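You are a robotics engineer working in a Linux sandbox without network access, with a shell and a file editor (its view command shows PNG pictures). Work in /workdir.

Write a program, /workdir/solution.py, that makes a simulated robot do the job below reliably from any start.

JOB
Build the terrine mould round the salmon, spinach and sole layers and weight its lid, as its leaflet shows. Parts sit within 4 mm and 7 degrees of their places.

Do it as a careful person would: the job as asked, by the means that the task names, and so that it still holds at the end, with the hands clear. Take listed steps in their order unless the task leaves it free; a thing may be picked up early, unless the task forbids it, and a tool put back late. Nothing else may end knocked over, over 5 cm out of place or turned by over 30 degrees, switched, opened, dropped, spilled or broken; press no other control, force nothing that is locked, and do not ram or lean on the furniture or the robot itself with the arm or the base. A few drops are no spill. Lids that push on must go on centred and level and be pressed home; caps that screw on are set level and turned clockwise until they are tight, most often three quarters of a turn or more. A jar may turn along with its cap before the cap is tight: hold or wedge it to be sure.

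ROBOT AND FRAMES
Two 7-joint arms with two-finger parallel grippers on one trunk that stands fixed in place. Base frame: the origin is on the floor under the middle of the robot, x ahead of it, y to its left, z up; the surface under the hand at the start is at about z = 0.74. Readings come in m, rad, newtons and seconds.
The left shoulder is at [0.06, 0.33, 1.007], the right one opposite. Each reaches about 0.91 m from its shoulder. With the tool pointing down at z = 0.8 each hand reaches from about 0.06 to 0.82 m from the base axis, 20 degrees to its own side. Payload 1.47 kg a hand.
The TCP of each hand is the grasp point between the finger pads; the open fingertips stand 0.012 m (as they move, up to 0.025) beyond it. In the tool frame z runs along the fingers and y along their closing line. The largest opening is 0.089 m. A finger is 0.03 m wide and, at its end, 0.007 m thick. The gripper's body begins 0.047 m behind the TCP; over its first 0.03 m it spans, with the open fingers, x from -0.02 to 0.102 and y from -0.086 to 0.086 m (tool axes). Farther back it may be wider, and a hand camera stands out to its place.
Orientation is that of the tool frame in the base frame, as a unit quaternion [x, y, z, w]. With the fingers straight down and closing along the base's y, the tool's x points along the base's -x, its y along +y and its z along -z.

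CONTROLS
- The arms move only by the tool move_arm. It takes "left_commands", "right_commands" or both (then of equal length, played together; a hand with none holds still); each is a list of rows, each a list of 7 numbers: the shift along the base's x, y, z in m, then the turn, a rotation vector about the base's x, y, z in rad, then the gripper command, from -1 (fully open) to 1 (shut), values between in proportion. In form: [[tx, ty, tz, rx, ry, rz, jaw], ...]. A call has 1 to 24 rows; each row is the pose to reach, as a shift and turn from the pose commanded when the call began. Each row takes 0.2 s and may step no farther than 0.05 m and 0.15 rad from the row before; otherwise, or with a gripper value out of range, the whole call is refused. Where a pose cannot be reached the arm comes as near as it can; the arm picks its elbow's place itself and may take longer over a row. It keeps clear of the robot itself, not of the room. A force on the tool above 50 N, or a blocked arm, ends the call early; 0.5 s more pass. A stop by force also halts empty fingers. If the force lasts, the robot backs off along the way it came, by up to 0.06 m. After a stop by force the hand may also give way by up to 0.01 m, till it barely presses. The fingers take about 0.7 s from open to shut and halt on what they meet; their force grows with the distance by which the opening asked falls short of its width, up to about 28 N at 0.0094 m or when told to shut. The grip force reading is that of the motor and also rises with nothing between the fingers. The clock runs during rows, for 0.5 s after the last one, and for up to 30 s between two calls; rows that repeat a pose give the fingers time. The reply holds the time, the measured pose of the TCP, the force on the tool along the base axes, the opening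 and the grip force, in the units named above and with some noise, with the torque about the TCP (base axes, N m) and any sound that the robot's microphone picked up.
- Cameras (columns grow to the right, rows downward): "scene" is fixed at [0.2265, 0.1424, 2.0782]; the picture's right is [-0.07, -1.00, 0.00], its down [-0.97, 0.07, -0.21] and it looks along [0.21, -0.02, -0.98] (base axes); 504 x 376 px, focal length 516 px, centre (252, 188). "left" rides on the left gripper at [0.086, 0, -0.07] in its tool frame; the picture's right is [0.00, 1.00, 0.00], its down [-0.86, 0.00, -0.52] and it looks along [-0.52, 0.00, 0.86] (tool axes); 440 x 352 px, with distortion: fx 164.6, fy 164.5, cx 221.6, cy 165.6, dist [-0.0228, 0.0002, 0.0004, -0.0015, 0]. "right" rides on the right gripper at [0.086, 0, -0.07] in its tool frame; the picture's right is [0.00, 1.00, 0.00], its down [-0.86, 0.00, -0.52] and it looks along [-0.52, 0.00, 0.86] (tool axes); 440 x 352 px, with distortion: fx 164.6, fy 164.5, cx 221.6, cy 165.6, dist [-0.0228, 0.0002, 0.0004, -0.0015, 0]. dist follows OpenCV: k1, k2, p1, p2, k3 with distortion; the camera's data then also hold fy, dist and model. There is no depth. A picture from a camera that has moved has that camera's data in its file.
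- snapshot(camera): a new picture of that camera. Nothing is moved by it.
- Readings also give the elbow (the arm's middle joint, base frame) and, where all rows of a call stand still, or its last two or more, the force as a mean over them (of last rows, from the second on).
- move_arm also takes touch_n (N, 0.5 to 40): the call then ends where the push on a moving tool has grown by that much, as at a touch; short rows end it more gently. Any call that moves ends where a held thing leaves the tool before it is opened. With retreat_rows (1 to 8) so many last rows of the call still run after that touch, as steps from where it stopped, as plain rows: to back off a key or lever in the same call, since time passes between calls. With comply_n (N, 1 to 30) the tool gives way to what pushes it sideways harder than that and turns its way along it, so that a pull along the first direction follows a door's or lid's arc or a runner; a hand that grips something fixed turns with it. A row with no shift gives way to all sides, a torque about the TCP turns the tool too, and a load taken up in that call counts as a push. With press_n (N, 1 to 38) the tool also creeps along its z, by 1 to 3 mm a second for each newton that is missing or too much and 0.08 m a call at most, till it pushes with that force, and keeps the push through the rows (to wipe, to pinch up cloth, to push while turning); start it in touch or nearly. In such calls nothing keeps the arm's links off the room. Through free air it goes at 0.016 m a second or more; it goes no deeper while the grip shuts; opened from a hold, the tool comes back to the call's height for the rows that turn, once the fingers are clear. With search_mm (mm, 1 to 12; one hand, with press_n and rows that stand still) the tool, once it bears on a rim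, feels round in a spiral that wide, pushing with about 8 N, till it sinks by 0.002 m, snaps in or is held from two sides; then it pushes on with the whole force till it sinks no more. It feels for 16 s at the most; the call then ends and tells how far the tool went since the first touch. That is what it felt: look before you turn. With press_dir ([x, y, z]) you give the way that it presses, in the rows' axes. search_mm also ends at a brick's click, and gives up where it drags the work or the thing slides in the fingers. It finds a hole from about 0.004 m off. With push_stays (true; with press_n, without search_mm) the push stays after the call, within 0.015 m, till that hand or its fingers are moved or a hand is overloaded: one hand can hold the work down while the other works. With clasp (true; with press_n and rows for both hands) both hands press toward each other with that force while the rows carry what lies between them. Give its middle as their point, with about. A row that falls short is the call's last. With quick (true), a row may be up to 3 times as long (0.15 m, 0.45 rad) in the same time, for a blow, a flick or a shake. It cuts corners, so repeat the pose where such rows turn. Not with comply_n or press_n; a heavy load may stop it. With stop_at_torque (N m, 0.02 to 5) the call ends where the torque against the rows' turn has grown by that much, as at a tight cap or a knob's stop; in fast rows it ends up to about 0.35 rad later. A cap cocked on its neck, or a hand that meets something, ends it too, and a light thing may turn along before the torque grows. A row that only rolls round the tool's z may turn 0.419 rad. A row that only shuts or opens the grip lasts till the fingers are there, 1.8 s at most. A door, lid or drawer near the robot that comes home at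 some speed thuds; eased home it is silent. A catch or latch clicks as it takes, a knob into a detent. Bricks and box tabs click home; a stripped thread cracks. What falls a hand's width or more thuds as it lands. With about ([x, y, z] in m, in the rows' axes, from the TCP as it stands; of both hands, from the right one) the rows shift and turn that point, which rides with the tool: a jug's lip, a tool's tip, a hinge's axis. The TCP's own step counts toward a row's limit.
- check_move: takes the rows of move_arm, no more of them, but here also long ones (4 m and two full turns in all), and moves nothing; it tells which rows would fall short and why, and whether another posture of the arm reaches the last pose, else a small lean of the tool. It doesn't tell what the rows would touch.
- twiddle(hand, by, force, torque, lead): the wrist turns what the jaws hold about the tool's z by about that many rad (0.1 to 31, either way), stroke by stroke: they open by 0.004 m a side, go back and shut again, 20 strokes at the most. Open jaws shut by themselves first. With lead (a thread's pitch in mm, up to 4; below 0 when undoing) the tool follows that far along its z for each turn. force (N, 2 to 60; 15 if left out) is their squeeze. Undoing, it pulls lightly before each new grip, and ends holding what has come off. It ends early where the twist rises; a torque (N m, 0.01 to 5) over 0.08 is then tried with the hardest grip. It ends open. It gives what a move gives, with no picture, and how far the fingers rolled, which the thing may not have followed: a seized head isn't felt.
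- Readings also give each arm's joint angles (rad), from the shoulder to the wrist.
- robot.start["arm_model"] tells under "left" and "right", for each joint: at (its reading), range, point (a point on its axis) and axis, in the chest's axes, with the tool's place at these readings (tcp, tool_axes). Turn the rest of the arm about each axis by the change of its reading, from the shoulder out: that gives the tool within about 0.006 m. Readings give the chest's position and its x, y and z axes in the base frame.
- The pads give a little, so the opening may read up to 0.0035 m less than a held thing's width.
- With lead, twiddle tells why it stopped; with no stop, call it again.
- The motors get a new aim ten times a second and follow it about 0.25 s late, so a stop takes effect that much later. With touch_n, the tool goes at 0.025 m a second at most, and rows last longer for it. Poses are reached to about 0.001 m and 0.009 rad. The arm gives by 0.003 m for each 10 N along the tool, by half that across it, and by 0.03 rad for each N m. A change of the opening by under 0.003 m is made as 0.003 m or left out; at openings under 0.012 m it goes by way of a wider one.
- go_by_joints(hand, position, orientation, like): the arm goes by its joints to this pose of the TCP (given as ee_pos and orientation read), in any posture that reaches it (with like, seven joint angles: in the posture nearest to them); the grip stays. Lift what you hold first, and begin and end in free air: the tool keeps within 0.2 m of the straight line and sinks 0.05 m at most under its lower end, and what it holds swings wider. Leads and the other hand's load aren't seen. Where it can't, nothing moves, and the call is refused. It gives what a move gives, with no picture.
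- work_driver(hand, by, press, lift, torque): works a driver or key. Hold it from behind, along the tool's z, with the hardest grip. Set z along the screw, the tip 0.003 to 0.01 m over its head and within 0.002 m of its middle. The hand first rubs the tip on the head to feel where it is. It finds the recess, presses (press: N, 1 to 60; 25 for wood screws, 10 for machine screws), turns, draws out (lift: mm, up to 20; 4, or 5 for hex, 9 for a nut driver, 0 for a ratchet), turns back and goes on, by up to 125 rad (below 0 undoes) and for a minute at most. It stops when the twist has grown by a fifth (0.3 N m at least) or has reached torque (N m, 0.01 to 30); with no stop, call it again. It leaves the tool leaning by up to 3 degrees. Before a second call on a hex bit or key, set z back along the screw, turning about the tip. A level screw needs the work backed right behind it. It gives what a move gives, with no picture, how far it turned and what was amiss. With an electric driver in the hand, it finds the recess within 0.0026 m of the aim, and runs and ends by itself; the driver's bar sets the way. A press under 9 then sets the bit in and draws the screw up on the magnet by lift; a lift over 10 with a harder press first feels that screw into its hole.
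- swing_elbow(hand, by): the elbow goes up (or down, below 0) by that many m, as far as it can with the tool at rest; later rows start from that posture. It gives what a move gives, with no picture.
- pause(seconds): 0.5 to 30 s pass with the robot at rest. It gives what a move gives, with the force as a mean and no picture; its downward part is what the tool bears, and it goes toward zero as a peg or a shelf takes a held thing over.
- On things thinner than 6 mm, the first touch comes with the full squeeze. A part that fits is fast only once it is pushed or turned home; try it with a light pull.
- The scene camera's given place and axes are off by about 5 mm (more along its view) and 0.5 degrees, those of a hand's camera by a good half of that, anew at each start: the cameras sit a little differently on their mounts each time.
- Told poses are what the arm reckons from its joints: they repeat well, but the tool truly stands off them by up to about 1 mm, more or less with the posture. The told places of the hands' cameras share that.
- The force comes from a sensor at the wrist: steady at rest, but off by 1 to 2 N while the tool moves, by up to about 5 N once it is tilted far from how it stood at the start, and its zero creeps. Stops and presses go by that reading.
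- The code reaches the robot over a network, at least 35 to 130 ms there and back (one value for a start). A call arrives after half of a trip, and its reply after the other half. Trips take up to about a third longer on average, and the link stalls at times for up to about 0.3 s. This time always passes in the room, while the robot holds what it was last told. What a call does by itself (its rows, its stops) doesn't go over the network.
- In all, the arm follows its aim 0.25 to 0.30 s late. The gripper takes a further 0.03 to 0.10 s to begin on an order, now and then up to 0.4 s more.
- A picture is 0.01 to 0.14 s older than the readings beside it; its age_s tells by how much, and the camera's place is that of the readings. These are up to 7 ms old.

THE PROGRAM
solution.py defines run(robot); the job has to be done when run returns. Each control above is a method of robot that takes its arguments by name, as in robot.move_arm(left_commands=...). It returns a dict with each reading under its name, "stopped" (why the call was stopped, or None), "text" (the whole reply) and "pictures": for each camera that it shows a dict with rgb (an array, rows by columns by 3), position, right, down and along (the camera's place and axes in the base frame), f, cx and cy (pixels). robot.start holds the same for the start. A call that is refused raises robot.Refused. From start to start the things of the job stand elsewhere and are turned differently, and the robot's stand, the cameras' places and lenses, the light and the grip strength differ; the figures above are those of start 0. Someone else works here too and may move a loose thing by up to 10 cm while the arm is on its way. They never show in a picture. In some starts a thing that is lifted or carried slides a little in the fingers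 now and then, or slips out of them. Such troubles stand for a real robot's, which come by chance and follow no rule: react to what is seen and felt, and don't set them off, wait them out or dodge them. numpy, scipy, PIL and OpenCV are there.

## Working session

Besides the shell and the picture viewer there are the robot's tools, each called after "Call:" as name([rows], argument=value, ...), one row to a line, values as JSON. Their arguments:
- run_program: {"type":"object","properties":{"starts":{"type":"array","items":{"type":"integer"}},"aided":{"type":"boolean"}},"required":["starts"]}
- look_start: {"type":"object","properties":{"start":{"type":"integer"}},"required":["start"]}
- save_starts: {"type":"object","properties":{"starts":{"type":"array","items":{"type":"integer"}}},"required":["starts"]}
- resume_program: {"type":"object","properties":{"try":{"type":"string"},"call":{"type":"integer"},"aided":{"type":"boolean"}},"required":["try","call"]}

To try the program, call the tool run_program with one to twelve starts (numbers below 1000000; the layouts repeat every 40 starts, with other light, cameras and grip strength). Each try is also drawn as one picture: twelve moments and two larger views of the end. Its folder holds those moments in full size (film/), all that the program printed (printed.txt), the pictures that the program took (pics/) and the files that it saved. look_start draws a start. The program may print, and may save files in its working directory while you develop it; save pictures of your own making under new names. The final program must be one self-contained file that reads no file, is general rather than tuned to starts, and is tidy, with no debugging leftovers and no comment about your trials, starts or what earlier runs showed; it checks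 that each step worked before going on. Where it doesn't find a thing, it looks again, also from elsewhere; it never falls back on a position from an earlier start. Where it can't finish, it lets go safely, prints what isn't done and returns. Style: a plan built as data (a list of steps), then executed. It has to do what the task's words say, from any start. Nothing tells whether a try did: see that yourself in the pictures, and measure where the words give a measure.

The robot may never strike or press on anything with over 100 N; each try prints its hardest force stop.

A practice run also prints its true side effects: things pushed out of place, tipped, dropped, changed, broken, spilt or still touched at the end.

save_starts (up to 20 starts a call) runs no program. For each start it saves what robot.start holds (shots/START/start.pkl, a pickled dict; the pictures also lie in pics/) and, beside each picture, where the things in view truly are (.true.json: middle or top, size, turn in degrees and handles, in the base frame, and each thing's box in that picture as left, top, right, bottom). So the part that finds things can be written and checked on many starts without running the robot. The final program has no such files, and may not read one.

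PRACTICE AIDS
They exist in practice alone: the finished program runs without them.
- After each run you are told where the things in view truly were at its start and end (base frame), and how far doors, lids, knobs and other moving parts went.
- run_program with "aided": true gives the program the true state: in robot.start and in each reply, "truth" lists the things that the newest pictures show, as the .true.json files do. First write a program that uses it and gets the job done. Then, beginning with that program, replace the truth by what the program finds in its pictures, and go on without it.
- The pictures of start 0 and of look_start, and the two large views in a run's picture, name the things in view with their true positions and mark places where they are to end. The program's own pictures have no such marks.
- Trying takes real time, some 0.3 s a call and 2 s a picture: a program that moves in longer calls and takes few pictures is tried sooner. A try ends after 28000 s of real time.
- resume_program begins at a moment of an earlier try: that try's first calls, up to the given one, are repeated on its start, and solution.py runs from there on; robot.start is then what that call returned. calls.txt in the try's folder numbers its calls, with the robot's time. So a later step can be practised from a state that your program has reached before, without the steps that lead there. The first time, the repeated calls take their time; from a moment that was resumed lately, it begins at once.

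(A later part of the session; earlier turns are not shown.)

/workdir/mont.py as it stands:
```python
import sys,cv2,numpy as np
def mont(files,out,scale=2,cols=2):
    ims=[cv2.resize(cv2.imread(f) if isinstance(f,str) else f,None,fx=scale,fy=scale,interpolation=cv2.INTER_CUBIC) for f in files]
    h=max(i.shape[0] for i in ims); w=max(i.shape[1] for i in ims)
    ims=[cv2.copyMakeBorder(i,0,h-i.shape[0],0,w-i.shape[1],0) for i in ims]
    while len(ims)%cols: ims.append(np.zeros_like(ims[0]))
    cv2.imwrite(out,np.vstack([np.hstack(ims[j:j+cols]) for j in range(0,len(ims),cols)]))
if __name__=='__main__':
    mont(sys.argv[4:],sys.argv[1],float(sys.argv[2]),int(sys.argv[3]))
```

```bash
cd /workdir && ls && wc -l src/*.py && cat src/a_geometry.py src/b_parts.py
```

```text
ba.pkl
ba.py
build.py
d1.py
d2.py
d3.py
dev.py
dims.py
explore_lib.py
lg.py
mont.py
o1
o2
par1.pkl
par2.pkl
pics
runs
s1.py
shots
solution.py
src
start0
t1.py
t2.py
t3.py
t4.py
t5.py
t6.py
t7.py
t8.py
tab.py
v
  160 src/a_geometry.py
   81 src/b_parts.py
  212 src/c_vision.py
  129 src/d_arm.py
   85 src/e_grips.py
  342 src/f_job.py
   34 src/z_dev.py
 1043 total
"""Builds the terrine mould as its leaflet shows. Lengths are in mm, angles in rad."""
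import itertools
import math
from dataclasses import dataclass

import cv2
import numpy as np
from scipy.spatial.transform import Rotation

TABLE = 740.0   # height of the counter
HIGH = 945.0    # an empty hand travels at this height
WIDEST = 88.8   # opening of the fingers
DOWN = np.diag([-1.0, 1.0, -1.0, 1.0])


# ---------------------------------------------------------------- frames and shapes

def frame(shift=(0, 0, 0), turn=(0, 0, 0)):
    result = np.eye(4)
    result[:3, :3] = Rotation.from_rotvec(turn).as_matrix()
    result[:3, 3] = shift
    return result


def level(x=0.0, y=0.0, z=0.0, yaw=0.0):
    return frame((x, y, z), (0, 0, yaw))


def inverse(pose):
    return np.linalg.inv(pose)


def apply(pose, points):
    return points @ pose[:3, :3].T + pose[:3, 3]


def turn_of(matrix):
    return Rotation.from_matrix(matrix[:3, :3]).as_rotvec()


def raised(pose, height):
    return level(z=height) @ pose


def between(start, end, share):
    step = inverse(start) @ end
    return start @ frame(step[:3, 3] * share, turn_of(step) * share)


def wrapped(angle, period=2 * math.pi):
    return (angle + period / 2) % period - period / 2


def unit(vectors):
    return vectors / (np.linalg.norm(vectors, axis=-1, keepdims=True) + 1e-9)


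def dot(a, b):
    return (a * b).sum(-1)


class Shape:
    """Convex solids (face normals, face offsets, corners) and points along their edges.

    An edge point is a place, the piece of edge it stands for, the normals of its two faces and its rounding.
    """

    def __init__(self, solids=(), places=np.zeros((0, 3)), ways=np.zeros((0, 3, 3)), roundings=np.zeros(0)):
        self.solids, self.places, self.ways, self.roundings = list(solids), places, ways, roundings

    def __add__(self, other):
        return Shape(self.solids + other.solids, np.concatenate([self.places, other.places]),
                     np.concatenate([self.ways, other.ways]), np.concatenate([self.roundings, other.roundings]))

    def at(self, pose):
        turn, shift = pose[:3, :3], pose[:3, 3]
        solids = [(normals @ turn.T, offsets + normals @ turn.T @ shift, apply(pose, corners))
                  for normals, offsets, corners in self.solids]
        return Shape(solids, apply(pose, self.places), self.ways @ turn.T, self.roundings)

    def distance(self, points):
        result = np.full(len(points), 1e3)
        for normals, offsets, _ in self.solids:
            result = np.minimum(result, (points @ normals.T - offsets).max(1))
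        return result

    def hides(self, points, eye, margin):
        hidden = np.zeros(len(points), bool)
        for normals, offsets, _ in self.solids:
            room = offsets + margin - points @ normals.T
            rate = (eye - points) @ normals.T + 1e-9
            enter = np.where(rate < 0, room / rate, 0).max(1)
            leave = np.where(rate > 0, room / rate, 1).min(1)
            hidden |= np.maximum(enter, 0) < leave
        return hidden

    def outline(self, eye, soft=False):
        """The edge points that face the eye: where they appear, and their pieces of edge. Soft adds rounded creases."""
        along, one, two = self.ways.transpose(1, 0, 2)
        facing_one, facing_two = dot(eye - self.places, one), dot(eye - self.places, two)
        contour = facing_one * facing_two < 0
        crease = (facing_one > 0) & (facing_two > 0) & (dot(one, two) < 0.5) & (soft | (self.roundings < 1.5))
        keep = (contour | crease) & ~self.hides(self.places, eye, -0.05)
        bulge = unit(one * np.where(contour, abs(facing_two), 1)[:, None]
                     + two * np.where(contour, abs(facing_one), 1)[:, None])
        places = self.places + self.roundings[:, None] * (bulge - one - two)
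        return places[keep], along[keep]


def prism(ring, foot, top, rounding):
    """An upright solid over a ring of corners given anticlockwise."""
    up = np.array([0.0, 0.0, 1.0])
    low, high = (np.c_[ring, np.full(len(ring), z)] for z in (foot, top))
    sides = unit(np.cross(np.roll(low, -1, 0) - low, up))
    places, ways, roundings = [], [], []
    for k in range(len(ring)):
        for start, end, one, two in ((low[k - 1], low[k], sides[k - 1], -up), (high[k - 1], high[k], sides[k - 1], up),
                                     (low[k], high[k], sides[k - 1], sides[k])):
            length = np.linalg.norm(end - start)
            count = max(round(length / 4), round(1.4 * math.sqrt(length))) if one @ sides[k] < 0.5 else round(length / 4 + 0.5)
            places += [start + (end - start) * (i + 0.5) / count for i in range(count)]
            ways += [[(end - start) / max(count, 1), one, two]] * count
            roundings += [rounding if one @ two < 0.5 else 0.0] * count
    solid = np.vstack([sides, up, -up]), np.r_[dot(sides, low), top, -foot], np.vstack([low, high])
    return Shape([solid], np.array(places), np.array(ways), np.array(roundings))


def box(x, y, half_x, half_y, foot, top, rounding=0.4):
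    return prism(np.array([(1, 1), (-1, 1), (-1, -1), (1, -1)]) * (half_x, half_y) + (x, y), foot, top, rounding)


def cylinder(x, y, radius, foot, top, sides=24):
    angles = np.arange(sides) * 2 * math.pi / sides
    ring = np.c_[np.cos(angles), np.sin(angles)] * radius / math.cos(math.pi / sides)
    return prism(ring + (x, y), foot, top, 0.4)


def union(shapes):
    return sum(shapes, Shape())


def pair(shape):
    return shape + shape.at(level(yaw=math.pi))


def fingertip(opening):
    """How far the fingertips stand beyond the TCP."""
    return math.sqrt(55 ** 2 - (opening / 2 - 8.93) ** 2) - 30.04


def fingers(opening):
    """The fingers in the tool frame."""
    half, tip = opening / 2, fingertip(opening)
    return pair(box(0, half + 3.5, 15, 3.5, tip - 18, tip) + box(0, half + 6, 15, 6, tip - 42, tip - 18)
                + box(0, half + 13, 15, 9, tip - 56, tip - 40) + box(0, half + 21, 12, 13, -47, min(tip - 56, -46)))


CAMERA_MOUNT = frame((86.2, 0, -70), (0, -0.5435, 0)) @ level(yaw=math.pi / 2)
HAND_BODY = box(41, 0, 61, 86, -110, -47) + box(0, 0, 45, 55, -260, -77)


# ---------------------------------------------------------------- the parts and the plan

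@dataclass(frozen=True, eq=False)
class Hold:
    """A way to take a part between the pads."""
    face: np.ndarray      # on the part: top and middle of the gripped faces, z up, y along the closing line
    width: float
    depth: float          # how far the fingertips reach down from there
    room: float = 20.0    # how much wider the fingers are as they come
    squeeze: float = 0.0  # the opening asked
    cost: float = 0.0
    short: float = 0.0    # how far over its seat the part has to be let go


@dataclass(frozen=True, eq=False)
class Kind:
    name: str
    shape: Shape          # the origin is the middle of its foot
    colour: tuple         # log of red/green, blue/green and brightness against the counter; then their spreads
    holds: tuple = ()
    foot: float = TABLE   # height of what it stands on at first
    turns: int = 2        # in how many turns about its z it looks the same
    sketch: Shape = None  # the edges to search for, where they differ from the shape's
    held: Shape = None    # its shape in the fingers, where that differs


def layer(name, colour):
    holds = tuple(Hold(level(z=17), 48, depth, 13, 44.5, cost) for depth, cost in ((14.5, 0), (10.5, 2)))
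    return Kind(name, box(0, 0, 68, 24, 0, 17, rounding=2.2), colour, holds, TABLE + 4,
                held=box(0, 0, 68, 23.3, 0, 17, rounding=2.2))


CREAM, STEEL = (0, -0.03, 0.2, 0.06, 0.07, 0.25), (0, 0, 0.2, 0.08, 0.1, 0.6)
SALMON = layer("salmon layer", (0.36, -0.29, -0.15, 0.15, 0.13, 0.3))
SPINACH = layer("spinach layer", (-0.22, -0.37, -0.78, 0.12, 0.15, 0.35))
SOLE = layer("sole layer", CREAM)
BASE = Kind("base", box(0, 0, 105, 50, 0, 8) + box(0, 0, 68, 26.4, 8, 18) + pair(box(0, 36.5, 62, 4.5, 8, 18))
            + pair(box(96, 0, 4, 41, 8, 18)), CREAM)
LONG_WALL = Kind("long wall", box(0, 0, 91, 2, 0, 74) + pair(union(box(x, y, 1.5, 2, 0, 74) for x in (70.2, 78.8) for y in (-4, 4))),
                 STEEL, tuple(Hold(level(x, z=74), 4, 17, cost=abs(x) / 8, short=6) for x in (0, -25, 25, -45, 45)),
                 TABLE + 8, sketch=box(0, 0, 91, 2, 0, 74))
END_WALL = Kind("end wall", box(0, 0, 26, 2, 0, 74), STEEL, (Hold(level(z=74), 4, 23, short=12),), TABLE + 8)
CLAMP = Kind("clamp", box(0, 0, 39, 6, 22.5, 34, rounding=1.2) + pair(box(35.5, 0, 3.5, 2, 0, 22.5)),
             (-0.27, 0.38, -0.45, 0.14, 0.17, 0.35),
             (Hold(level(z=34), 12, 21), Hold(level(z=34), 12, 14, cost=3),
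              *(Hold(frame((0, 6 * side, 29), (-side * math.pi / 2, 0, 0)) @ level(yaw=math.pi / 2), 78, 9.5, 10.8) for side in (1, -1))))
LID = Kind("lid", box(0, 0, 66.5, 25, 0, 10) + box(0, 0, 4, 15, 10, 38) + pair(cylinder(37.5, 0, 4, 10, 30, 12)), CREAM,
           (Hold(level(z=38, yaw=math.pi / 2), 8, 24),))
WEIGHT = Kind("weight", cylinder(0, 0, 19, 0, 30), (0, 0.03, -1.1, 0.08, 0.08, 0.4),
              tuple(Hold(level(z=30, yaw=k * math.pi / 8), 38, depth, 16, cost=cost)
                    for k in range(8) for depth, cost in ((23, 0), (16, 3))), turns=16)
RACK_SLOTS = ((LONG_WALL, level(0, 24, 8)), (LONG_WALL, level(0, 72, 8)), (END_WALL, level(45, -24, 8)), (END_WALL, level(-45, -24, 8)))
RACK = Kind("rack", box(0, 0, 100, 95, 0, 8) + box(0, -72, 88, 9, 8, 20), (0.18, -0.27, -0.5, 0.07, 0.09, 0.3), turns=1,
            sketch=box(0, 0, 100, 95, 0, 8) + union((kind.sketch or kind.shape).at(slot) for kind, slot in RACK_SLOTS))
TRAY = Kind("tray", box(0, 0, 90, 125, 0, 4) + pair(box(88, 0, 2, 125, 4, 9) + box(0, 123, 86, 2, 4, 9)),
            (-0.15, 0.25, -0.9, 0.15, 0.2, 0.4), sketch=box(0, 0, 90, 125, 0, 9))


@dataclass(frozen=True, eq=False)
class Step:
    kind: Kind
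    places: tuple                  # on the base
    entries: tuple = ()            # heights over its place at which the part meets a narrow opening
    guides: Kind = None            # the parts that form that opening
    tolerance: tuple = (2.5, 2.5, 2.0, 0.05)   # along its x, y and z, and its turn
    berth: float = 0.0             # how far outward it keeps on its way to the last entry


SQUARE = math.pi / 2
PLAN = [
    Step(SALMON, (level(z=18),), tolerance=(0.7, 1.2, 2.5, 0.02)),
    Step(SPINACH, (level(z=35),), tolerance=(0.7, 1.2, 2.5, 0.02)),
    Step(SOLE, (level(z=52),), tolerance=(0.7, 1.2, 2.5, 0.02)),
    Step(LONG_WALL, (level(0, 29.1, 8), level(0, -29.1, 8)), entries=(61, 10), berth=2.5),
    Step(END_WALL, (level(74.5, 0, 8, SQUARE), level(-74.5, 0, 8, SQUARE)), entries=(74,), guides=LONG_WALL),
    Step(CLAMP, (level(74.5, 0, 60, SQUARE), level(-74.5, 0, 60, SQUARE)), entries=(22,), guides=LONG_WALL),
    Step(LID, (level(z=69),), entries=(25, 13), guides=LONG_WALL),
    Step(WEIGHT, (level(37.5, 0, 79), level(-37.5, 0, 79)), entries=(20,), guides=LID),
]
```

```bash
cd /workdir && cat src/c_vision.py src/d_arm.py
```

```text
# ---------------------------------------------------------------- seeing

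def camera_pose(picture):
    pose = np.eye(4)
    axes = np.array([picture["right"], picture["down"], picture["along"]]).T
    pose[:3, :3] = Rotation.from_matrix(axes).as_matrix()
    pose[:3, 3] = np.array(picture["position"]) * 1000
    return pose


def sample(image, pixels):
    pixels = pixels.astype(np.float32)
    return cv2.remap(image, pixels[..., 0], pixels[..., 1], cv2.INTER_LINEAR)


class View:
    """A picture from a hand's camera."""

    def __init__(self, picture, arm):
        self.lens, self.arm = picture, arm
        self.tool = camera_pose(picture) @ inverse(CAMERA_MOUNT)
        self.image = picture["rgb"].astype(np.float32)
        smooth = cv2.GaussianBlur(self.image, (0, 0), 0.5)
        self.slopes = [cv2.Scharr(smooth, -1, 1 - axis, axis, scale=1 / 32) for axis in (0, 1)]
        self.clear = np.zeros(self.image.shape[:2], np.uint8)
        self.clear[3:284, 3:-3] = 1
        for _, _, corners in fingers(arm.opening).solids:
            hull = cv2.convexHull(self.project(apply(self.tool, corners)).round().astype(np.int32))
            cv2.fillConvexPoly(self.clear, hull, 0)
        self.clear = cv2.erode(self.clear, np.ones((3, 3), np.uint8))

    @property
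    def camera(self):
        return self.tool @ self.arm.mount

    def project(self, points):
        x, y, depth = np.moveaxis(apply(inverse(self.camera), points), -1, 0)
        x, y = x / np.maximum(depth, 1e-3), y / np.maximum(depth, 1e-3)
        k1, k2, p1, p2, k3 = self.lens["dist"]
        square = np.minimum(x * x + y * y, 5.0)
        scale = 1 + square * (k1 + square * (k2 + square * k3))
        u = self.lens["f"] * (x * scale + 2 * p1 * x * y + p2 * (square + 2 * x * x)) + self.lens["cx"] - 0.5
        v = self.lens["fy"] * (y * scale + p1 * (square + 2 * y * y) + 2 * p2 * x * y) + self.lens["cy"] - 0.5
        return np.where((square < 5.0)[..., None], np.stack([u, v], -1), -100.0)

    def shows(self, pixels):
        column, row = np.moveaxis(pixels.round().astype(int), -1, 0)
        return self.clear[np.clip(row, 0, self.clear.shape[0] - 1), np.clip(column, 0, self.clear.shape[1] - 1)] > 0

    def likeness(self, colour):
        """Per pixel, how near it comes to a colour that is given against that of the counter."""
        logs = np.log(self.image + 12)
        tints = np.dstack([logs[..., 0] - logs[..., 1], logs[..., 2] - logs[..., 1], logs.mean(2)])
        seen = tints[self.clear > 0]
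        counter = np.median(seen[seen[:, 2] > np.median(seen[:, 2])], axis=0)
        misses = (tints - counter - colour[:3]) / colour[3:]
        return np.exp(-0.5 * dot(misses, misses)).astype(np.float32)

    def profiles(self, shape, others, offsets, soft=False):
        """For each edge point in sight: its place, its weight, the pixels it crosses per mm, and the contrast across it."""
        eye = self.camera[:3, 3]
        places, pieces = shape.outline(eye, soft)
        pixels = self.project(places)
        tangent = self.project(places + pieces / 2) - self.project(places - pieces / 2)
        length = np.linalg.norm(tangent, axis=1)
        keep = self.shows(pixels) & (length > 0.3) & ~others.hides(places, eye, 0.3)
        places, pixels, tangent, weights = places[keep], pixels[keep], unit(tangent[keep]), np.minimum(length[keep] / 2, 1)
        if not len(places):
            return places, weights, places, np.zeros((0, len(offsets)))
        normal = tangent[:, ::-1] * (-1, 1)
        rates = np.stack([dot(self.project(places + step) - pixels, normal) * 10 for step in np.eye(3) / 10], 1)
        line = pixels[:, None] + normal[:, None] * offsets[:, None]
        dx, dy = (sum(sample(slope, line + k * tangent[:, None]) for k in (-0.8, 0, 0.8)) / 3 for slope in self.slopes)
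        across, beside = (np.linalg.norm(dx * way[:, :1, None] + dy * way[:, 1:, None], axis=2) for way in (normal, tangent))
        return places, weights, rates, np.maximum(across - 0.5 * beside, 0) * self.shows(line)


def leverage(places, rates, pivot):
    """Pixels crossed per shift along, and turn about, the axes of the pivot."""
    return np.hstack([rates @ pivot[:3, :3], np.cross(places - pivot[:3, 3], rates) @ pivot[:3, :3]])


def sweep(lever, weights, contrast, offsets, now, reach):
    """The step, in spreads, that lays most edge points on edges of the picture."""
    telling = weights * np.sqrt(dot(lever @ np.linalg.inv(lever.T @ lever + 30 * np.eye(len(now))), lever))
    worth = contrast / (contrast + 5) * (telling / telling.mean())[:, None]
    rows = np.arange(len(lever))

    def best(steps):
        columns = np.clip(((steps @ lever.T - offsets[0]) / (offsets[1] - offsets[0])).round(), 0, len(offsets) - 1)
        return steps[np.argmax(worth[rows, columns.astype(int)].mean(1) - 0.004 * dot(now + steps, now + steps))]

    step = best(np.random.default_rng(0).normal(size=(2500, lever.shape[1])) * reach * np.linspace(0, 1, 2500)[:, None] ** 0.4)
    for way in list(np.linalg.eigh(lever.T @ lever)[1].T[::-1]) * 2:
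        step = best(step + np.sinh(np.linspace(-3, 3, 101))[:, None] * reach / 5 * way)
    return step


def refine(lever, weights, contrast, offsets, now, radius):
    """A robust least-squares step, in spreads, toward the nearest edges; and the share of points that lie on one."""
    left, middle, right = contrast[:, :-2], contrast[:, 1:-1], contrast[:, 2:]
    peaks = np.where((middle > left) & (middle >= right), middle * np.exp(-2 * (offsets[1:-1] / radius) ** 2), 0)
    rows, columns = np.arange(len(lever)), peaks.argmax(1)
    left, middle, right = left[rows, columns], middle[rows, columns], right[rows, columns]
    miss = offsets[columns + 1] + (offsets[1] - offsets[0]) / 2 * (left - right) / np.minimum(left + right - 2 * middle, -1e-6)
    trust = np.clip((middle - 2) / 8, 0, 1) * (peaks.max(1) > 0.1)
    step = np.zeros(lever.shape[1])
    for _ in range(6):
        pull = weights * trust / (1 + ((miss - lever @ step) / (0.3 * radius)) ** 2) ** 2
        step = np.linalg.solve(lever.T @ (lever * pull[:, None]) + np.eye(len(step)), lever.T @ (pull * miss) - now)
    return step, np.average((trust > 0.1) & (abs(miss - lever @ step) < 0.8), weights=weights)


def fit(shape, pose, views, others, spread, pivot=None, mount_spread=None):
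    """Lays the shape's edges on those of the pictures. Returns its pose and the share of edge points seen.

    The spread tells how far the pose may be off along and about the pivot's axes.
    With mount_spread, the place of the camera on its hand is corrected too.
    """
    pivot = level(*pose[:3, 3], math.atan2(pose[1, 0], pose[0, 0])) if pivot is None else pivot
    spreads = np.r_[spread, () if mount_spread is None else mount_spread]
    now, found, share = np.zeros(len(spreads)), pose, 0.0
    for reach, radius in ((1.0, 30), (0.4, 12), (0, 3), (0, 2), (0, 2)):
        offsets = np.arange(-radius - 1, radius + 1.1, 0.5)
        parts = []
        for view in views:
            places, weights, rates, contrast = view.profiles(shape.at(found), others, offsets, soft=reach > 0)
            lever = np.hstack([leverage(places, rates, pivot), -leverage(places, rates, view.camera)])
            parts.append((lever[:, :len(spreads)] * spreads, weights, contrast))
        edges = [np.concatenate(values) for values in zip(*parts)]
        if len(edges[0]) < 12:
            return pose, 0.0
        if reach:
            step = sweep(*edges, offsets, now, reach)
        else:
            step, share = refine(*edges, offsets, now, radius)
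        now += step
        found = pivot @ frame(*(now * spreads)[:6].reshape(2, 3)) @ inverse(pivot) @ pose
        if mount_spread is not None:
            views[0].arm.mount = views[0].arm.mount @ frame(*(step * spreads)[6:].reshape(2, 3))
    return found, share


def slide_scores(shape, pose, view, others, drops):
    """How well the picture shows the shape lower than the pose by each of these lengths."""
    scores = []
    for drop in drops:
        _, weights, rates, contrast = view.profiles(shape.at(raised(pose, -drop)), others, np.array([-0.4, 0, 0.4, -1.6, 1.6]))
        peak = np.maximum(contrast[:, :3].max(1) - contrast[:, 3:].mean(1), 0)
        telling = weights * np.minimum(abs(rates[:, 2]), 0.5) ** 2
        scores.append((telling * peak / (peak + 4)).sum() / (telling.sum() + 0.5))
    return np.array(scores)


def plan_maps(views, likenesses, ground):
    """The pictures laid on a level grid: edge direction (cosine and sine of twice its angle) and likeness of colour."""
    total, weights = 0.0, 0.02
    for view, likeness in zip(views, likenesses):
        pixels = view.project(ground)
        flat = cv2.GaussianBlur(np.log(sample(view.image, pixels) + 30), (0, 0), 0.6)
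        dx, dy = (cv2.Scharr(flat, -1, axis, 1 - axis, scale=1 / 32) for axis in (0, 1))
        power = dot(dx, dx) + dot(dy, dy) + 0.025 ** 2
        maps = np.dstack([(dot(dx, dx) - dot(dy, dy)) / power, 2 * dot(dx, dy) / power, sample(likeness, pixels)])
        rays = view.camera[:3, 3] - ground
        weight = cv2.erode(view.shows(pixels).astype(np.uint8), np.ones((3, 3))) * (rays[..., 2] ** 2 / dot(rays, rays)) ** 2
        total, weights = total + maps * weight[..., None], weights + weight[..., None]
    maps = cv2.GaussianBlur((total / weights).astype(np.float32), (0, 0), 0.7)
    maps[..., :2] -= 0.7 * cv2.GaussianBlur(maps, (0, 0), 5)[..., :2]
    return maps.transpose(2, 0, 1).copy()


def search(kind, rest, views, area, taken):
    """Yields (score, pose), best first, where the area (x from, x to, y from, y to) looks like the thing from above."""
    shape = (kind.sketch or kind.shape).at(rest)
    upper = shape.ways[:, 1:, 2].max(1) > 0.7
    tops = Shape(shape.solids, shape.places[upper], shape.ways[upper], shape.roundings[upper])
    places, along = tops.outline(np.array([0, 0, 1e5]))
    places, along = (values[::len(places) // 60 or 1] for values in (places, unit(along)))
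    cell, span = 2.0, np.linalg.norm(places[:, :2], axis=1).max()
    border, inset = math.ceil(span / cell), 0.85 if span > 120 else 0.6
    xs, ys = (np.arange(area[k] - border * cell, area[k + 1] + border * cell, cell) for k in (0, 2))
    grid = np.stack(np.meshgrid(xs, ys, indexing="ij"), -1)
    likenesses = [view.likeness(kind.colour) for view in views]
    heights, crosswise = (places[:, 2] / 4).round(), (abs(along[:, 1]) > 0.7).astype(int)
    maps = {z: plan_maps(views, likenesses, np.dstack([grid, np.full(grid.shape[:2], places[heights == z, 2].mean())]))
            for z in set(heights)}
    spots = grid[border:-border, border:-border]
    best, best_yaw = np.zeros((2, *spots.shape[:2]))

    def shifted(layer, place):
        i, j = (border + round(value / cell) for value in place[:2])
        return layer[i:i + len(spots), j:j + spots.shape[1]]

    for yaw in np.arange(0, 2 * math.pi / (kind.turns if rest[2, 2] > 0.9 else 1), 5 / span):
        edges, colour = np.zeros((2, *best.shape), np.float32), np.zeros(best.shape, np.float32)
        for place, way, z, group in zip(apply(level(yaw=yaw), places), along, heights, crosswise):
            twice = 2 * (math.atan2(way[1], way[0]) + yaw)
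            edges[group] -= math.cos(twice) * shifted(maps[z][0], place) + math.sin(twice) * shifted(maps[z][1], place)
            colour += shifted(maps[z][2], place * inset)
        weaker = (edges / np.bincount(crosswise)[:, None, None].astype(np.float32)).min(0)
        score = (edges.sum(0) / len(places) + weaker) / 2 * np.sqrt(colour / len(places))
        best_yaw[score > best] = yaw
        best = np.maximum(best, score)
    spots, best, best_yaw = spots.reshape(-1, 2), best.ravel(), best_yaw.ravel()
    for z in np.linspace(shape.places[:, 2].min() + 3, shape.places[:, 2].max() - 3, 3):
        best[taken.distance(np.c_[spots, np.full(len(spots), z)]) < 2] = 0
    while best.max() > 0:
        k = best.argmax()
        yield best[k], level(*spots[k], 0, best_yaw[k]) @ rest
        best[np.linalg.norm(spots - spots[k], axis=1) < 25] = 0


# ---------------------------------------------------------------- the arms

class Trouble(Exception):
    """A step went wrong in a way that another attempt may mend."""


class Defeat(Exception):
    """The job cannot be finished."""


class Arm:
    def __init__(self, robot, name):
        self.robot, self.name, self.side = robot, name, 1 if name == "left" else -1
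        self.shoulder = np.array(robot.start["chest position"]) * 1000 + (60, 330 * self.side, 0)
        self.mount = CAMERA_MOUNT
        self.bias = np.zeros(3)   # what the readings lack against the camera's data
        self.asked = WIDEST
        self.read(robot.start)
        self.aimed = self.pose    # the pose commanded, which the rows of a call count from

    def read(self, reply):
        self.pose = frame(np.array(reply[self.name + "_ee_pos"]) * 1000 + self.bias,
                          Rotation.from_quat(reply[self.name + "_orientation"]).as_rotvec())
        self.opening = reply[self.name + "_grip_width"] * 1000
        self.squeeze = reply[self.name + "_gripper_force"]
        self.force = np.array(reply[self.name + "_contact_force"])
        self.reply = reply  # DEV

    def look(self):
        view = View(self.robot.snapshot(camera=self.name)["pictures"][self.name], self)
        LOG('  off', view.tool[:3, 3] - self.aimed[:3, 3], (turn_of(view.tool @ inverse(self.aimed)) * 1e3).round().astype(int))  # DEV
        self.bias = self.bias + (view.tool[:3, 3] - self.pose[:3, 3]) / 2
        self.pose, self.aimed = view.tool, between(self.aimed, view.tool, 0.75)
        return view

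    def wrist(self, pose):
        return pose[:3, 3] - 246.8 * pose[:3, 2] - self.shoulder

    def slack(self, pose):
        """How much farther the arm could stretch."""
        wrist, axis = self.wrist(pose), pose[:3, 2]
        return 649 - np.linalg.norm(wrist - 76 * unit(wrist - axis * (wrist @ axis)))

    def bearing(self, pose):
        x, y, _ = self.wrist(pose)
        return math.atan2(y, x)

    def roll(self, pose):
        """The last joint's angle, counted from the camera facing the shoulder; it cannot pass through zero."""
        return self.side * (math.atan2(-pose[0, 1], pose[1, 1]) - self.bearing(pose)) % (2 * math.pi)

    def within_reach(self, pose):
        while self.slack(pose) < 1.5:
            pose = level(*-unit(self.wrist(pose)[:2])) @ pose
        return pose

    def over(self, x, y, z, roll, lean=0.0):
        """A pose that points down, with the fingers leaning away from the shoulder by so much."""
        bearing = math.atan2(y - self.shoulder[1], x - self.shoulder[0])
        return self.within_reach(level(x, y, z, bearing) @ frame(turn=(0, -lean, 0)) @ level(yaw=self.side * roll) @ DOWN)

    def play(self, poses, touch=None):
        """Goes through the poses. Returns whether a touch ended the move."""
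        for first in range(0, len(poses), 20):
            start, goals = self.aimed, poses[first:first + 20]
            rows = [[*(goal[:3, 3] - start[:3, 3]) / 1000, *turn_of(goal @ inverse(start)), 1 - 2 * self.asked / WIDEST] for goal in goals]
            options = {self.name + "_commands": np.array(rows).tolist()} | ({"touch_n": touch} if touch else {})
            reply = self.robot.move_arm(**options)
            self.read(reply)
            LOG('  move', self.name[0], len(rows), goals[-1][:3, 3], 'err', self.pose[:3, 3] - goals[-1][:3, 3], (turn_of(self.pose @ inverse(goals[-1])) * 1e3).round().astype(int), 'F', self.force, 'w %.1f/%.1f' % (self.opening, self.squeeze), 't', reply['clock'], (reply['stopped'] or '')[:90].replace('the force on the tool changed by as much as was asked', 'TOUCH'), *re.findall('(?i)sound.*|heard.*|.*short.*', reply['text']))  # DEV
            touched = "as much as was asked" in (reply["stopped"] or "")
            self.aimed = goals[-1]
            if touched:
                way = goals[-1][:3, 3] - start[:3, 3]
                self.aimed = between(start, goals[-1], (self.pose[:3, 3] - start[:3, 3]) @ way / (way @ way + 1e-6))
            elif reply["stopped"] or np.linalg.norm((self.pose - self.aimed) * (100, 100, 100, 1)) > 4:
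                self.aimed = self.pose
            if reply["stopped"] and not touched:
                raise Trouble(f"the {self.name} arm was stopped: {reply['stopped']}")
            if touched:
                return True
        return False

    def move(self, goal, stride=35.0, touch=None):
        """Goes straight to the goal, turning the way that the last joint allows."""
        start = self.aimed
        swing = self.side * (self.roll(goal) - self.roll(start)) + self.bearing(goal) - self.bearing(start)
        lean = turn_of(level(yaw=-swing) @ goal @ inverse(start))
        shift = goal[:3, 3] - start[:3, 3]
        count = math.ceil(max(np.linalg.norm(shift) / stride, (abs(swing) + np.linalg.norm(lean)) / 0.12, 1))
        poses = []
        for share in np.arange(1, count + 1) / count:
            pose = level(yaw=swing * share) @ frame(turn=lean * share) @ start
            pose[:3, 3] = start[:3, 3] + shift * share
            poses.append(self.within_reach(pose))
        return self.play(poses + poses[-1:], touch)

    def lift(self, height, stride):
        self.move(raised(self.aimed, height), stride)

    def rise(self, height, stride=25.0):
        if self.pose[2, 3] < height - 2:
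            self.lift(height - self.pose[2, 3], stride)

    def travel(self, goal):
        """Takes the empty hand over everything to the goal, and the arm into its usual posture."""
        self.rise(HIGH)
        above = self.within_reach(raised(goal, max(HIGH - goal[2, 3], 0)))
        like = [-self.side * self.bearing(above), 0.2, 0, 1.9, 0, 1.2, self.roll(above) - math.pi]
        try:
            self.read(self.robot.go_by_joints(hand=self.name, position=(above[:3, 3] / 1000).tolist(),
                                              orientation=Rotation.from_matrix(above[:3, :3]).as_quat().tolist(), like=like))
            self.aimed = self.pose
            LOG('  joints', self.name[0], above[:3, 3], 'err', self.pose[:3, 3] - above[:3, 3], 'q', np.array(self.reply[self.name + '_joint angles']), 't', self.reply['clock'], self.reply['stopped'] or '')  # DEV
        except self.robot.Refused as refusal:
            LOG('  REFUSED', refusal)  # DEV
            self.move(above)
        if goal[2, 3] < HIGH:
            self.move(goal)

    def set_opening(self, opening):
        self.asked = min(opening, WIDEST)
        self.play([self.aimed] * 2)

    def park(self):
        if np.linalg.norm(self.pose[:3, 3] - (360, 460 * self.side, 1000)) > 20:
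            self.travel(self.over(360, 460 * self.side, 1000, 0.6))
```

```bash
cd /workdir && cat src/e_grips.py src/z_dev.py build.py lg.py dev.py
```

```text
# ---------------------------------------------------------------- choosing a grip

@dataclass(eq=False)
class Thing:
    kind: Kind
    pose: np.ndarray
    place: np.ndarray = None   # where it belongs on the base, once it is there

    @property
    def shape(self):
        return self.kind.shape.at(self.pose)


@dataclass(eq=False)
class Grip:
    cost: float
    arm: Arm
    hold: Hold
    tool: np.ndarray    # the tool's pose on the part
    flip: np.ndarray    # the part's turn on its place


def hand(opening):
    """The whole gripper with its camera and the wrist, in the tool frame."""
    return fingers(opening) + HAND_BODY


def tool_on(hold, flipped, tilt):
    """The tool's pose on the part, leaning about the closing line, with the pads' bearing centred on the faces."""
    turn = level(yaw=math.pi * flipped) @ frame(turn=(0, tilt, 0)) @ DOWN
    pad = np.array(list(itertools.product(np.linspace(-15, 15, 31), [0], fingertip(hold.width) - np.arange(30))))
    pad = apply(turn, pad)
    height = -hold.depth - pad[:, 2].min()
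    return hold.face @ level(-pad[pad[:, 2] + height < 0, 0].mean(), 0, height) @ turn


def reach_cost(arm, pose, lift):
    slack = min(arm.slack(pose), arm.slack(raised(pose, lift)))
    if slack < 3 or not 0.35 < arm.roll(pose) < 2 * math.pi - 0.35 or pose[2, 2] > -0.55:
        return math.inf
    return max(25 - slack, 0) / 8 + 4 * math.acos(-max(pose[2, 2], -1)) ** 1.5


def crowding_cost(gripper, pose, things):
    """Grows as the gripper nears the counter, the things on it, or the leaflet that leans behind them."""
    gripper = gripper.at(pose)
    corners = np.vstack([solid[2] for solid in gripper.solids])
    near = union(thing.shape for thing in things if np.linalg.norm(thing.pose[:2, 3] - pose[:2, 3]) < 300)
    gaps = [min(part.distance(near.places).min(initial=1e3), near.distance(np.vstack([solid[2] for solid in part.solids])).min())
            for part in (Shape(gripper.solids[:-2]), Shape(gripper.solids[-2:]))]
    if gaps[0] < 0.8 or gaps[1] < 3 or corners[:, 2].min() < TABLE + 1:
        return math.inf
    back = max([pose[0, 3]] + [thing.pose[0, 3] for thing in things if abs(thing.pose[1, 3] - pose[1, 3]) < 150])
    beyond = (corners[:, 0] - 0.7 * (corners[:, 2] - TABLE)).max() - back
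    return max(5 - gaps[0], 0) / 3 + max(15 - gaps[1], 0) / 4 + max(beyond - 20, 0) / 5


def choose_grip(arms, thing, seat, lift, others):
    """The best way to take the thing as it lies and to bring it down on the seat from that height; or None."""
    options = []
    for hold, flipped, tilt in itertools.product(thing.kind.holds, (0, 1), np.radians(np.arange(-55, 56, 5))):
        if (thing.pose @ hold.face)[2, 2] < 0.9:
            continue
        tool = tool_on(hold, flipped, tilt)
        for arm in arms:
            cost = hold.cost + reach_cost(arm, thing.pose @ tool, 50)
            for k in range(thing.kind.turns if cost < math.inf else 0):
                flip = level(yaw=2 * math.pi * k / thing.kind.turns)
                options.append(Grip(cost + reach_cost(arm, seat @ flip @ tool, lift), arm, hold, tool, flip))
    best, known, grippers = None, {}, {}
    for grip in sorted(options, key=lambda option: option.cost):
        if grip.cost >= (best.cost if best else math.inf):
            break
        for pose, opening in ((thing.pose, grip.hold.width + grip.hold.room), (raised(seat @ grip.flip, grip.hold.short), grip.hold.width + 12)):
            key = (pose @ grip.tool).round(2).tobytes()
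            if key not in known:
                gripper = grippers.get(opening) or grippers.setdefault(opening, hand(min(opening, WIDEST)))
                itself = gripper.at(grip.tool).distance(thing.kind.shape.places).min()
                known[key] = crowding_cost(gripper, pose @ grip.tool, others) if itself > 3 else math.inf
            grip.cost += known[key]
        if grip.cost < (best.cost if best else math.inf):
            best = grip
    return best



# ---- development only
import re, pickle as _pickle, traceback as _tb, time as _time
np.set_printoptions(precision=1, suppress=True, linewidth=250)
_log = None
def LOG(*a):
    global _log
    if _log is None: _log = open('log.txt', 'w')
    print(*a, file=_log, flush=True)
_views, _fits = [], []
_fit = fit
def fit(shape, pose, views, others, spread, pivot=None, mount_spread=None):
    before = [(v.arm.mount.copy(), None) for v in views]
    r = _fit(shape, pose, views, others, spread, pivot, mount_spread)
    import sys
    _fits.append(dict(who=sys._getframe(1).f_code.co_name, shape=(shape.solids, shape.places.astype('f4'), shape.ways.astype('f4'), shape.roundings.astype('f4')), pose=pose, views=[v.id for v in views], arms=before, others=others.solids, spread=spread, pivot=pivot, mount_spread=mount_spread, result=r))
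    return r
_look = Arm.look
def _look2(self):
    v = _look(self); v.id = len(_views)
    _views.append(dict(picture=v.lens, name=self.name, opening=self.opening, mount=self.mount))
    LOG('  look', v.id, 'fit#', len(_fits))
    return v
Arm.look = _look2
_run = run
def run(robot):
    t0 = _time.process_time()
    try:
        _run(robot)
    except Exception:
        LOG(_tb.format_exc()); print(_tb.format_exc()[-600:])
    LOG('cpu', round(_time.process_time() - t0))
    _pickle.dump((_views, _fits), open('rec.pkl', 'wb'))
import glob,sys
final=len(sys.argv)>1
s=''.join(open(f).read() for f in sorted(glob.glob('/workdir/src/[a-y]_*.py')))
if final: s=''.join(l for l in s.splitlines(True) if not l.rstrip().endswith('# DEV'))
else: s+=open('/workdir/src/z_dev.py').read()
compile(s,'solution.py','exec')
open('/workdir/solution.py','w').write(s); print(len(s.splitlines()),'lines')
import sys,re
# lg.py run pattern [from-regex [n]]
L=open(f'/workdir/runs/{sys.argv[1]}/log.txt').read().splitlines()
if len(sys.argv)>3:
    k=sys.argv[3].split('#'); m=[i for i,l in enumerate(L) if re.search(k[0],l)]; L=L[m[int(k[1]) if len(k)>1 else 0]:]
L=[re.sub(r'(?<=\d)\.(?=[ \]])','',re.sub(r' +',' ',l).replace('[ ','[').replace(' ]',']'))[:230] for l in L if re.search(sys.argv[2],l)]
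print('\n'.join(L[:int(sys.argv[4]) if len(sys.argv)>4 else 120]))
import glob,pickle,json,numpy as np,cv2,time,sys
from mont import mont
for f in sorted(glob.glob('/workdir/src/[a-y]_*.py')): exec(compile(open(f).read(),f,'exec'))
LOG=lambda *a:None
np.set_printoptions(precision=2,suppress=True,linewidth=200)
class FakeArm:
    def __init__(s,name,mount=None):
        s.name=name; s.opening=9; s.offset=np.eye(4)
        s.told_mount=np.eye(4); s.told_mount[:3,:3]=np.array([[0,1,0],[-.8557,0,-.5175],[-.5175,0,.8557]]).T; s.told_mount[:3,3]=[86,.9,-70]
        if mount is not None: s.told_mount=mount
        s.mount=CAMERA_MOUNT.copy()
def tool_of(st,h):
    T=np.eye(4);T[:3,:3]=Rotation.from_quat(st[h+'_orientation']).as_matrix();T[:3,3]=np.array(st[h+'_ee_pos'])*1e3;return T
KN={'fillet tray':TRAY,'mould base':BASE,'draining rack':RACK,'salmon layer':SALMON,'spinach layer':SPINACH,'sole layer':SOLE,'long wall':LONG_WALL,'end wall':END_WALL,'wall clamp':CLAMP,'press lid':LID,'press weight':WEIGHT}
def true_pose(t):
    k=KN[t['name']]; return level(t['centre'][0]*1e3,t['centre'][1]*1e3,t['foot_top_z'][0]*1e3,np.radians(t['yaw']+(90 if k is CLAMP else 0)))
def load7(i):
    S,st,cams=pickle.load(open(f'/workdir/runs/007_start{i}/shots.pkl','rb'))
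    arms={h:FakeArm(h,inverse(tool_of(st,h))@camera_pose(cams[h])) for h in('left','right')}
    V=[];T=[]
    for tag,h,p,w,tr in S:
        arms[h].opening=w*1e3; v=View(p,arms[h]); v.tag=tag; V.append(v)
        for t in tr:
            if not any(o['name']==t['name'] and np.linalg.norm(np.subtract(o['centre'],t['centre']))<.005 for o in T): T.append(t)
    return arms,V,T
L7=[0,2,4,5,12,18,20,21,29,30,33,38]
def overlay(v,shapes,others=None,k=3,mask=True):
    im=v.image[:300,:,::-1].copy()
    if mask: im[v.clear[:300]==0]=im[v.clear[:300]==0]*.8+(0,40,0)
    im=cv2.resize(np.clip(im,0,255).astype(np.uint8),None,fx=k,fy=k,interpolation=cv2.INTER_CUBIC)
    for i,s in enumerate(shapes):
        oth=union(shapes[:i]+shapes[i+1:])
        P,_,_,_=v.profiles(s,oth,np.zeros(1))
        for u in v.project(P): cv2.circle(im,tuple(int(a) for a in ((u+.5)*k-.5).round()),1,[(0,0,255),(255,0,255),(255,255,0),(0,255,255)][i%4],-1)
    return im
def load_rec(d):
    vs,fs=pickle.load(open(f'/workdir/runs/{d}/rec.pkl','rb')); V=[]
    for v in vs:
        a=FakeArm(v['name']); a.opening=v['opening']; a.fix=CAMERA_MOUNT@inverse(v.get('told_mount',CAMERA_MOUNT)); a.mount=a.fix@v['mount']
        V.append(View(v['picture'],a))
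    return V,fs
def fit_parts(V,f):
    sh=Shape(f['shape'][0],*[x.astype(float) for x in f['shape'][1:]]); vs=[V[i] for i in f['views']]
    for v,(m,o) in zip(vs,f['arms']): v.arm.mount=v.arm.fix@m
    return sh,vs,Shape(f['others'])
def show_fit(V,f,k=3,start=False):
    sh,vs,oth=fit_parts(V,f); v=vs[0]
    im=cv2.resize(np.clip(v.image[:300,:,::-1],0,255).astype(np.uint8),None,fx=k,fy=k,interpolation=cv2.INTER_CUBIC)
    P,_,_,_=v.profiles(sh.at(f['pose'] if start else f['result'][0]),oth,np.zeros(1))
    for u in v.project(P): cv2.circle(im,tuple(int(a) for a in ((u+.5)*k-.5).round()),1,(0,0,255),-1)
    return im
def kind_of(sh):
    n=len(sh.solids); e=np.ptp(sh.places,axis=0)
    return {9:LONG_WALL,3:CLAMP,4:LID}.get(n) or (END_WALL if e[2]>70 else WEIGHT if e[2]>25 else SALMON)
```

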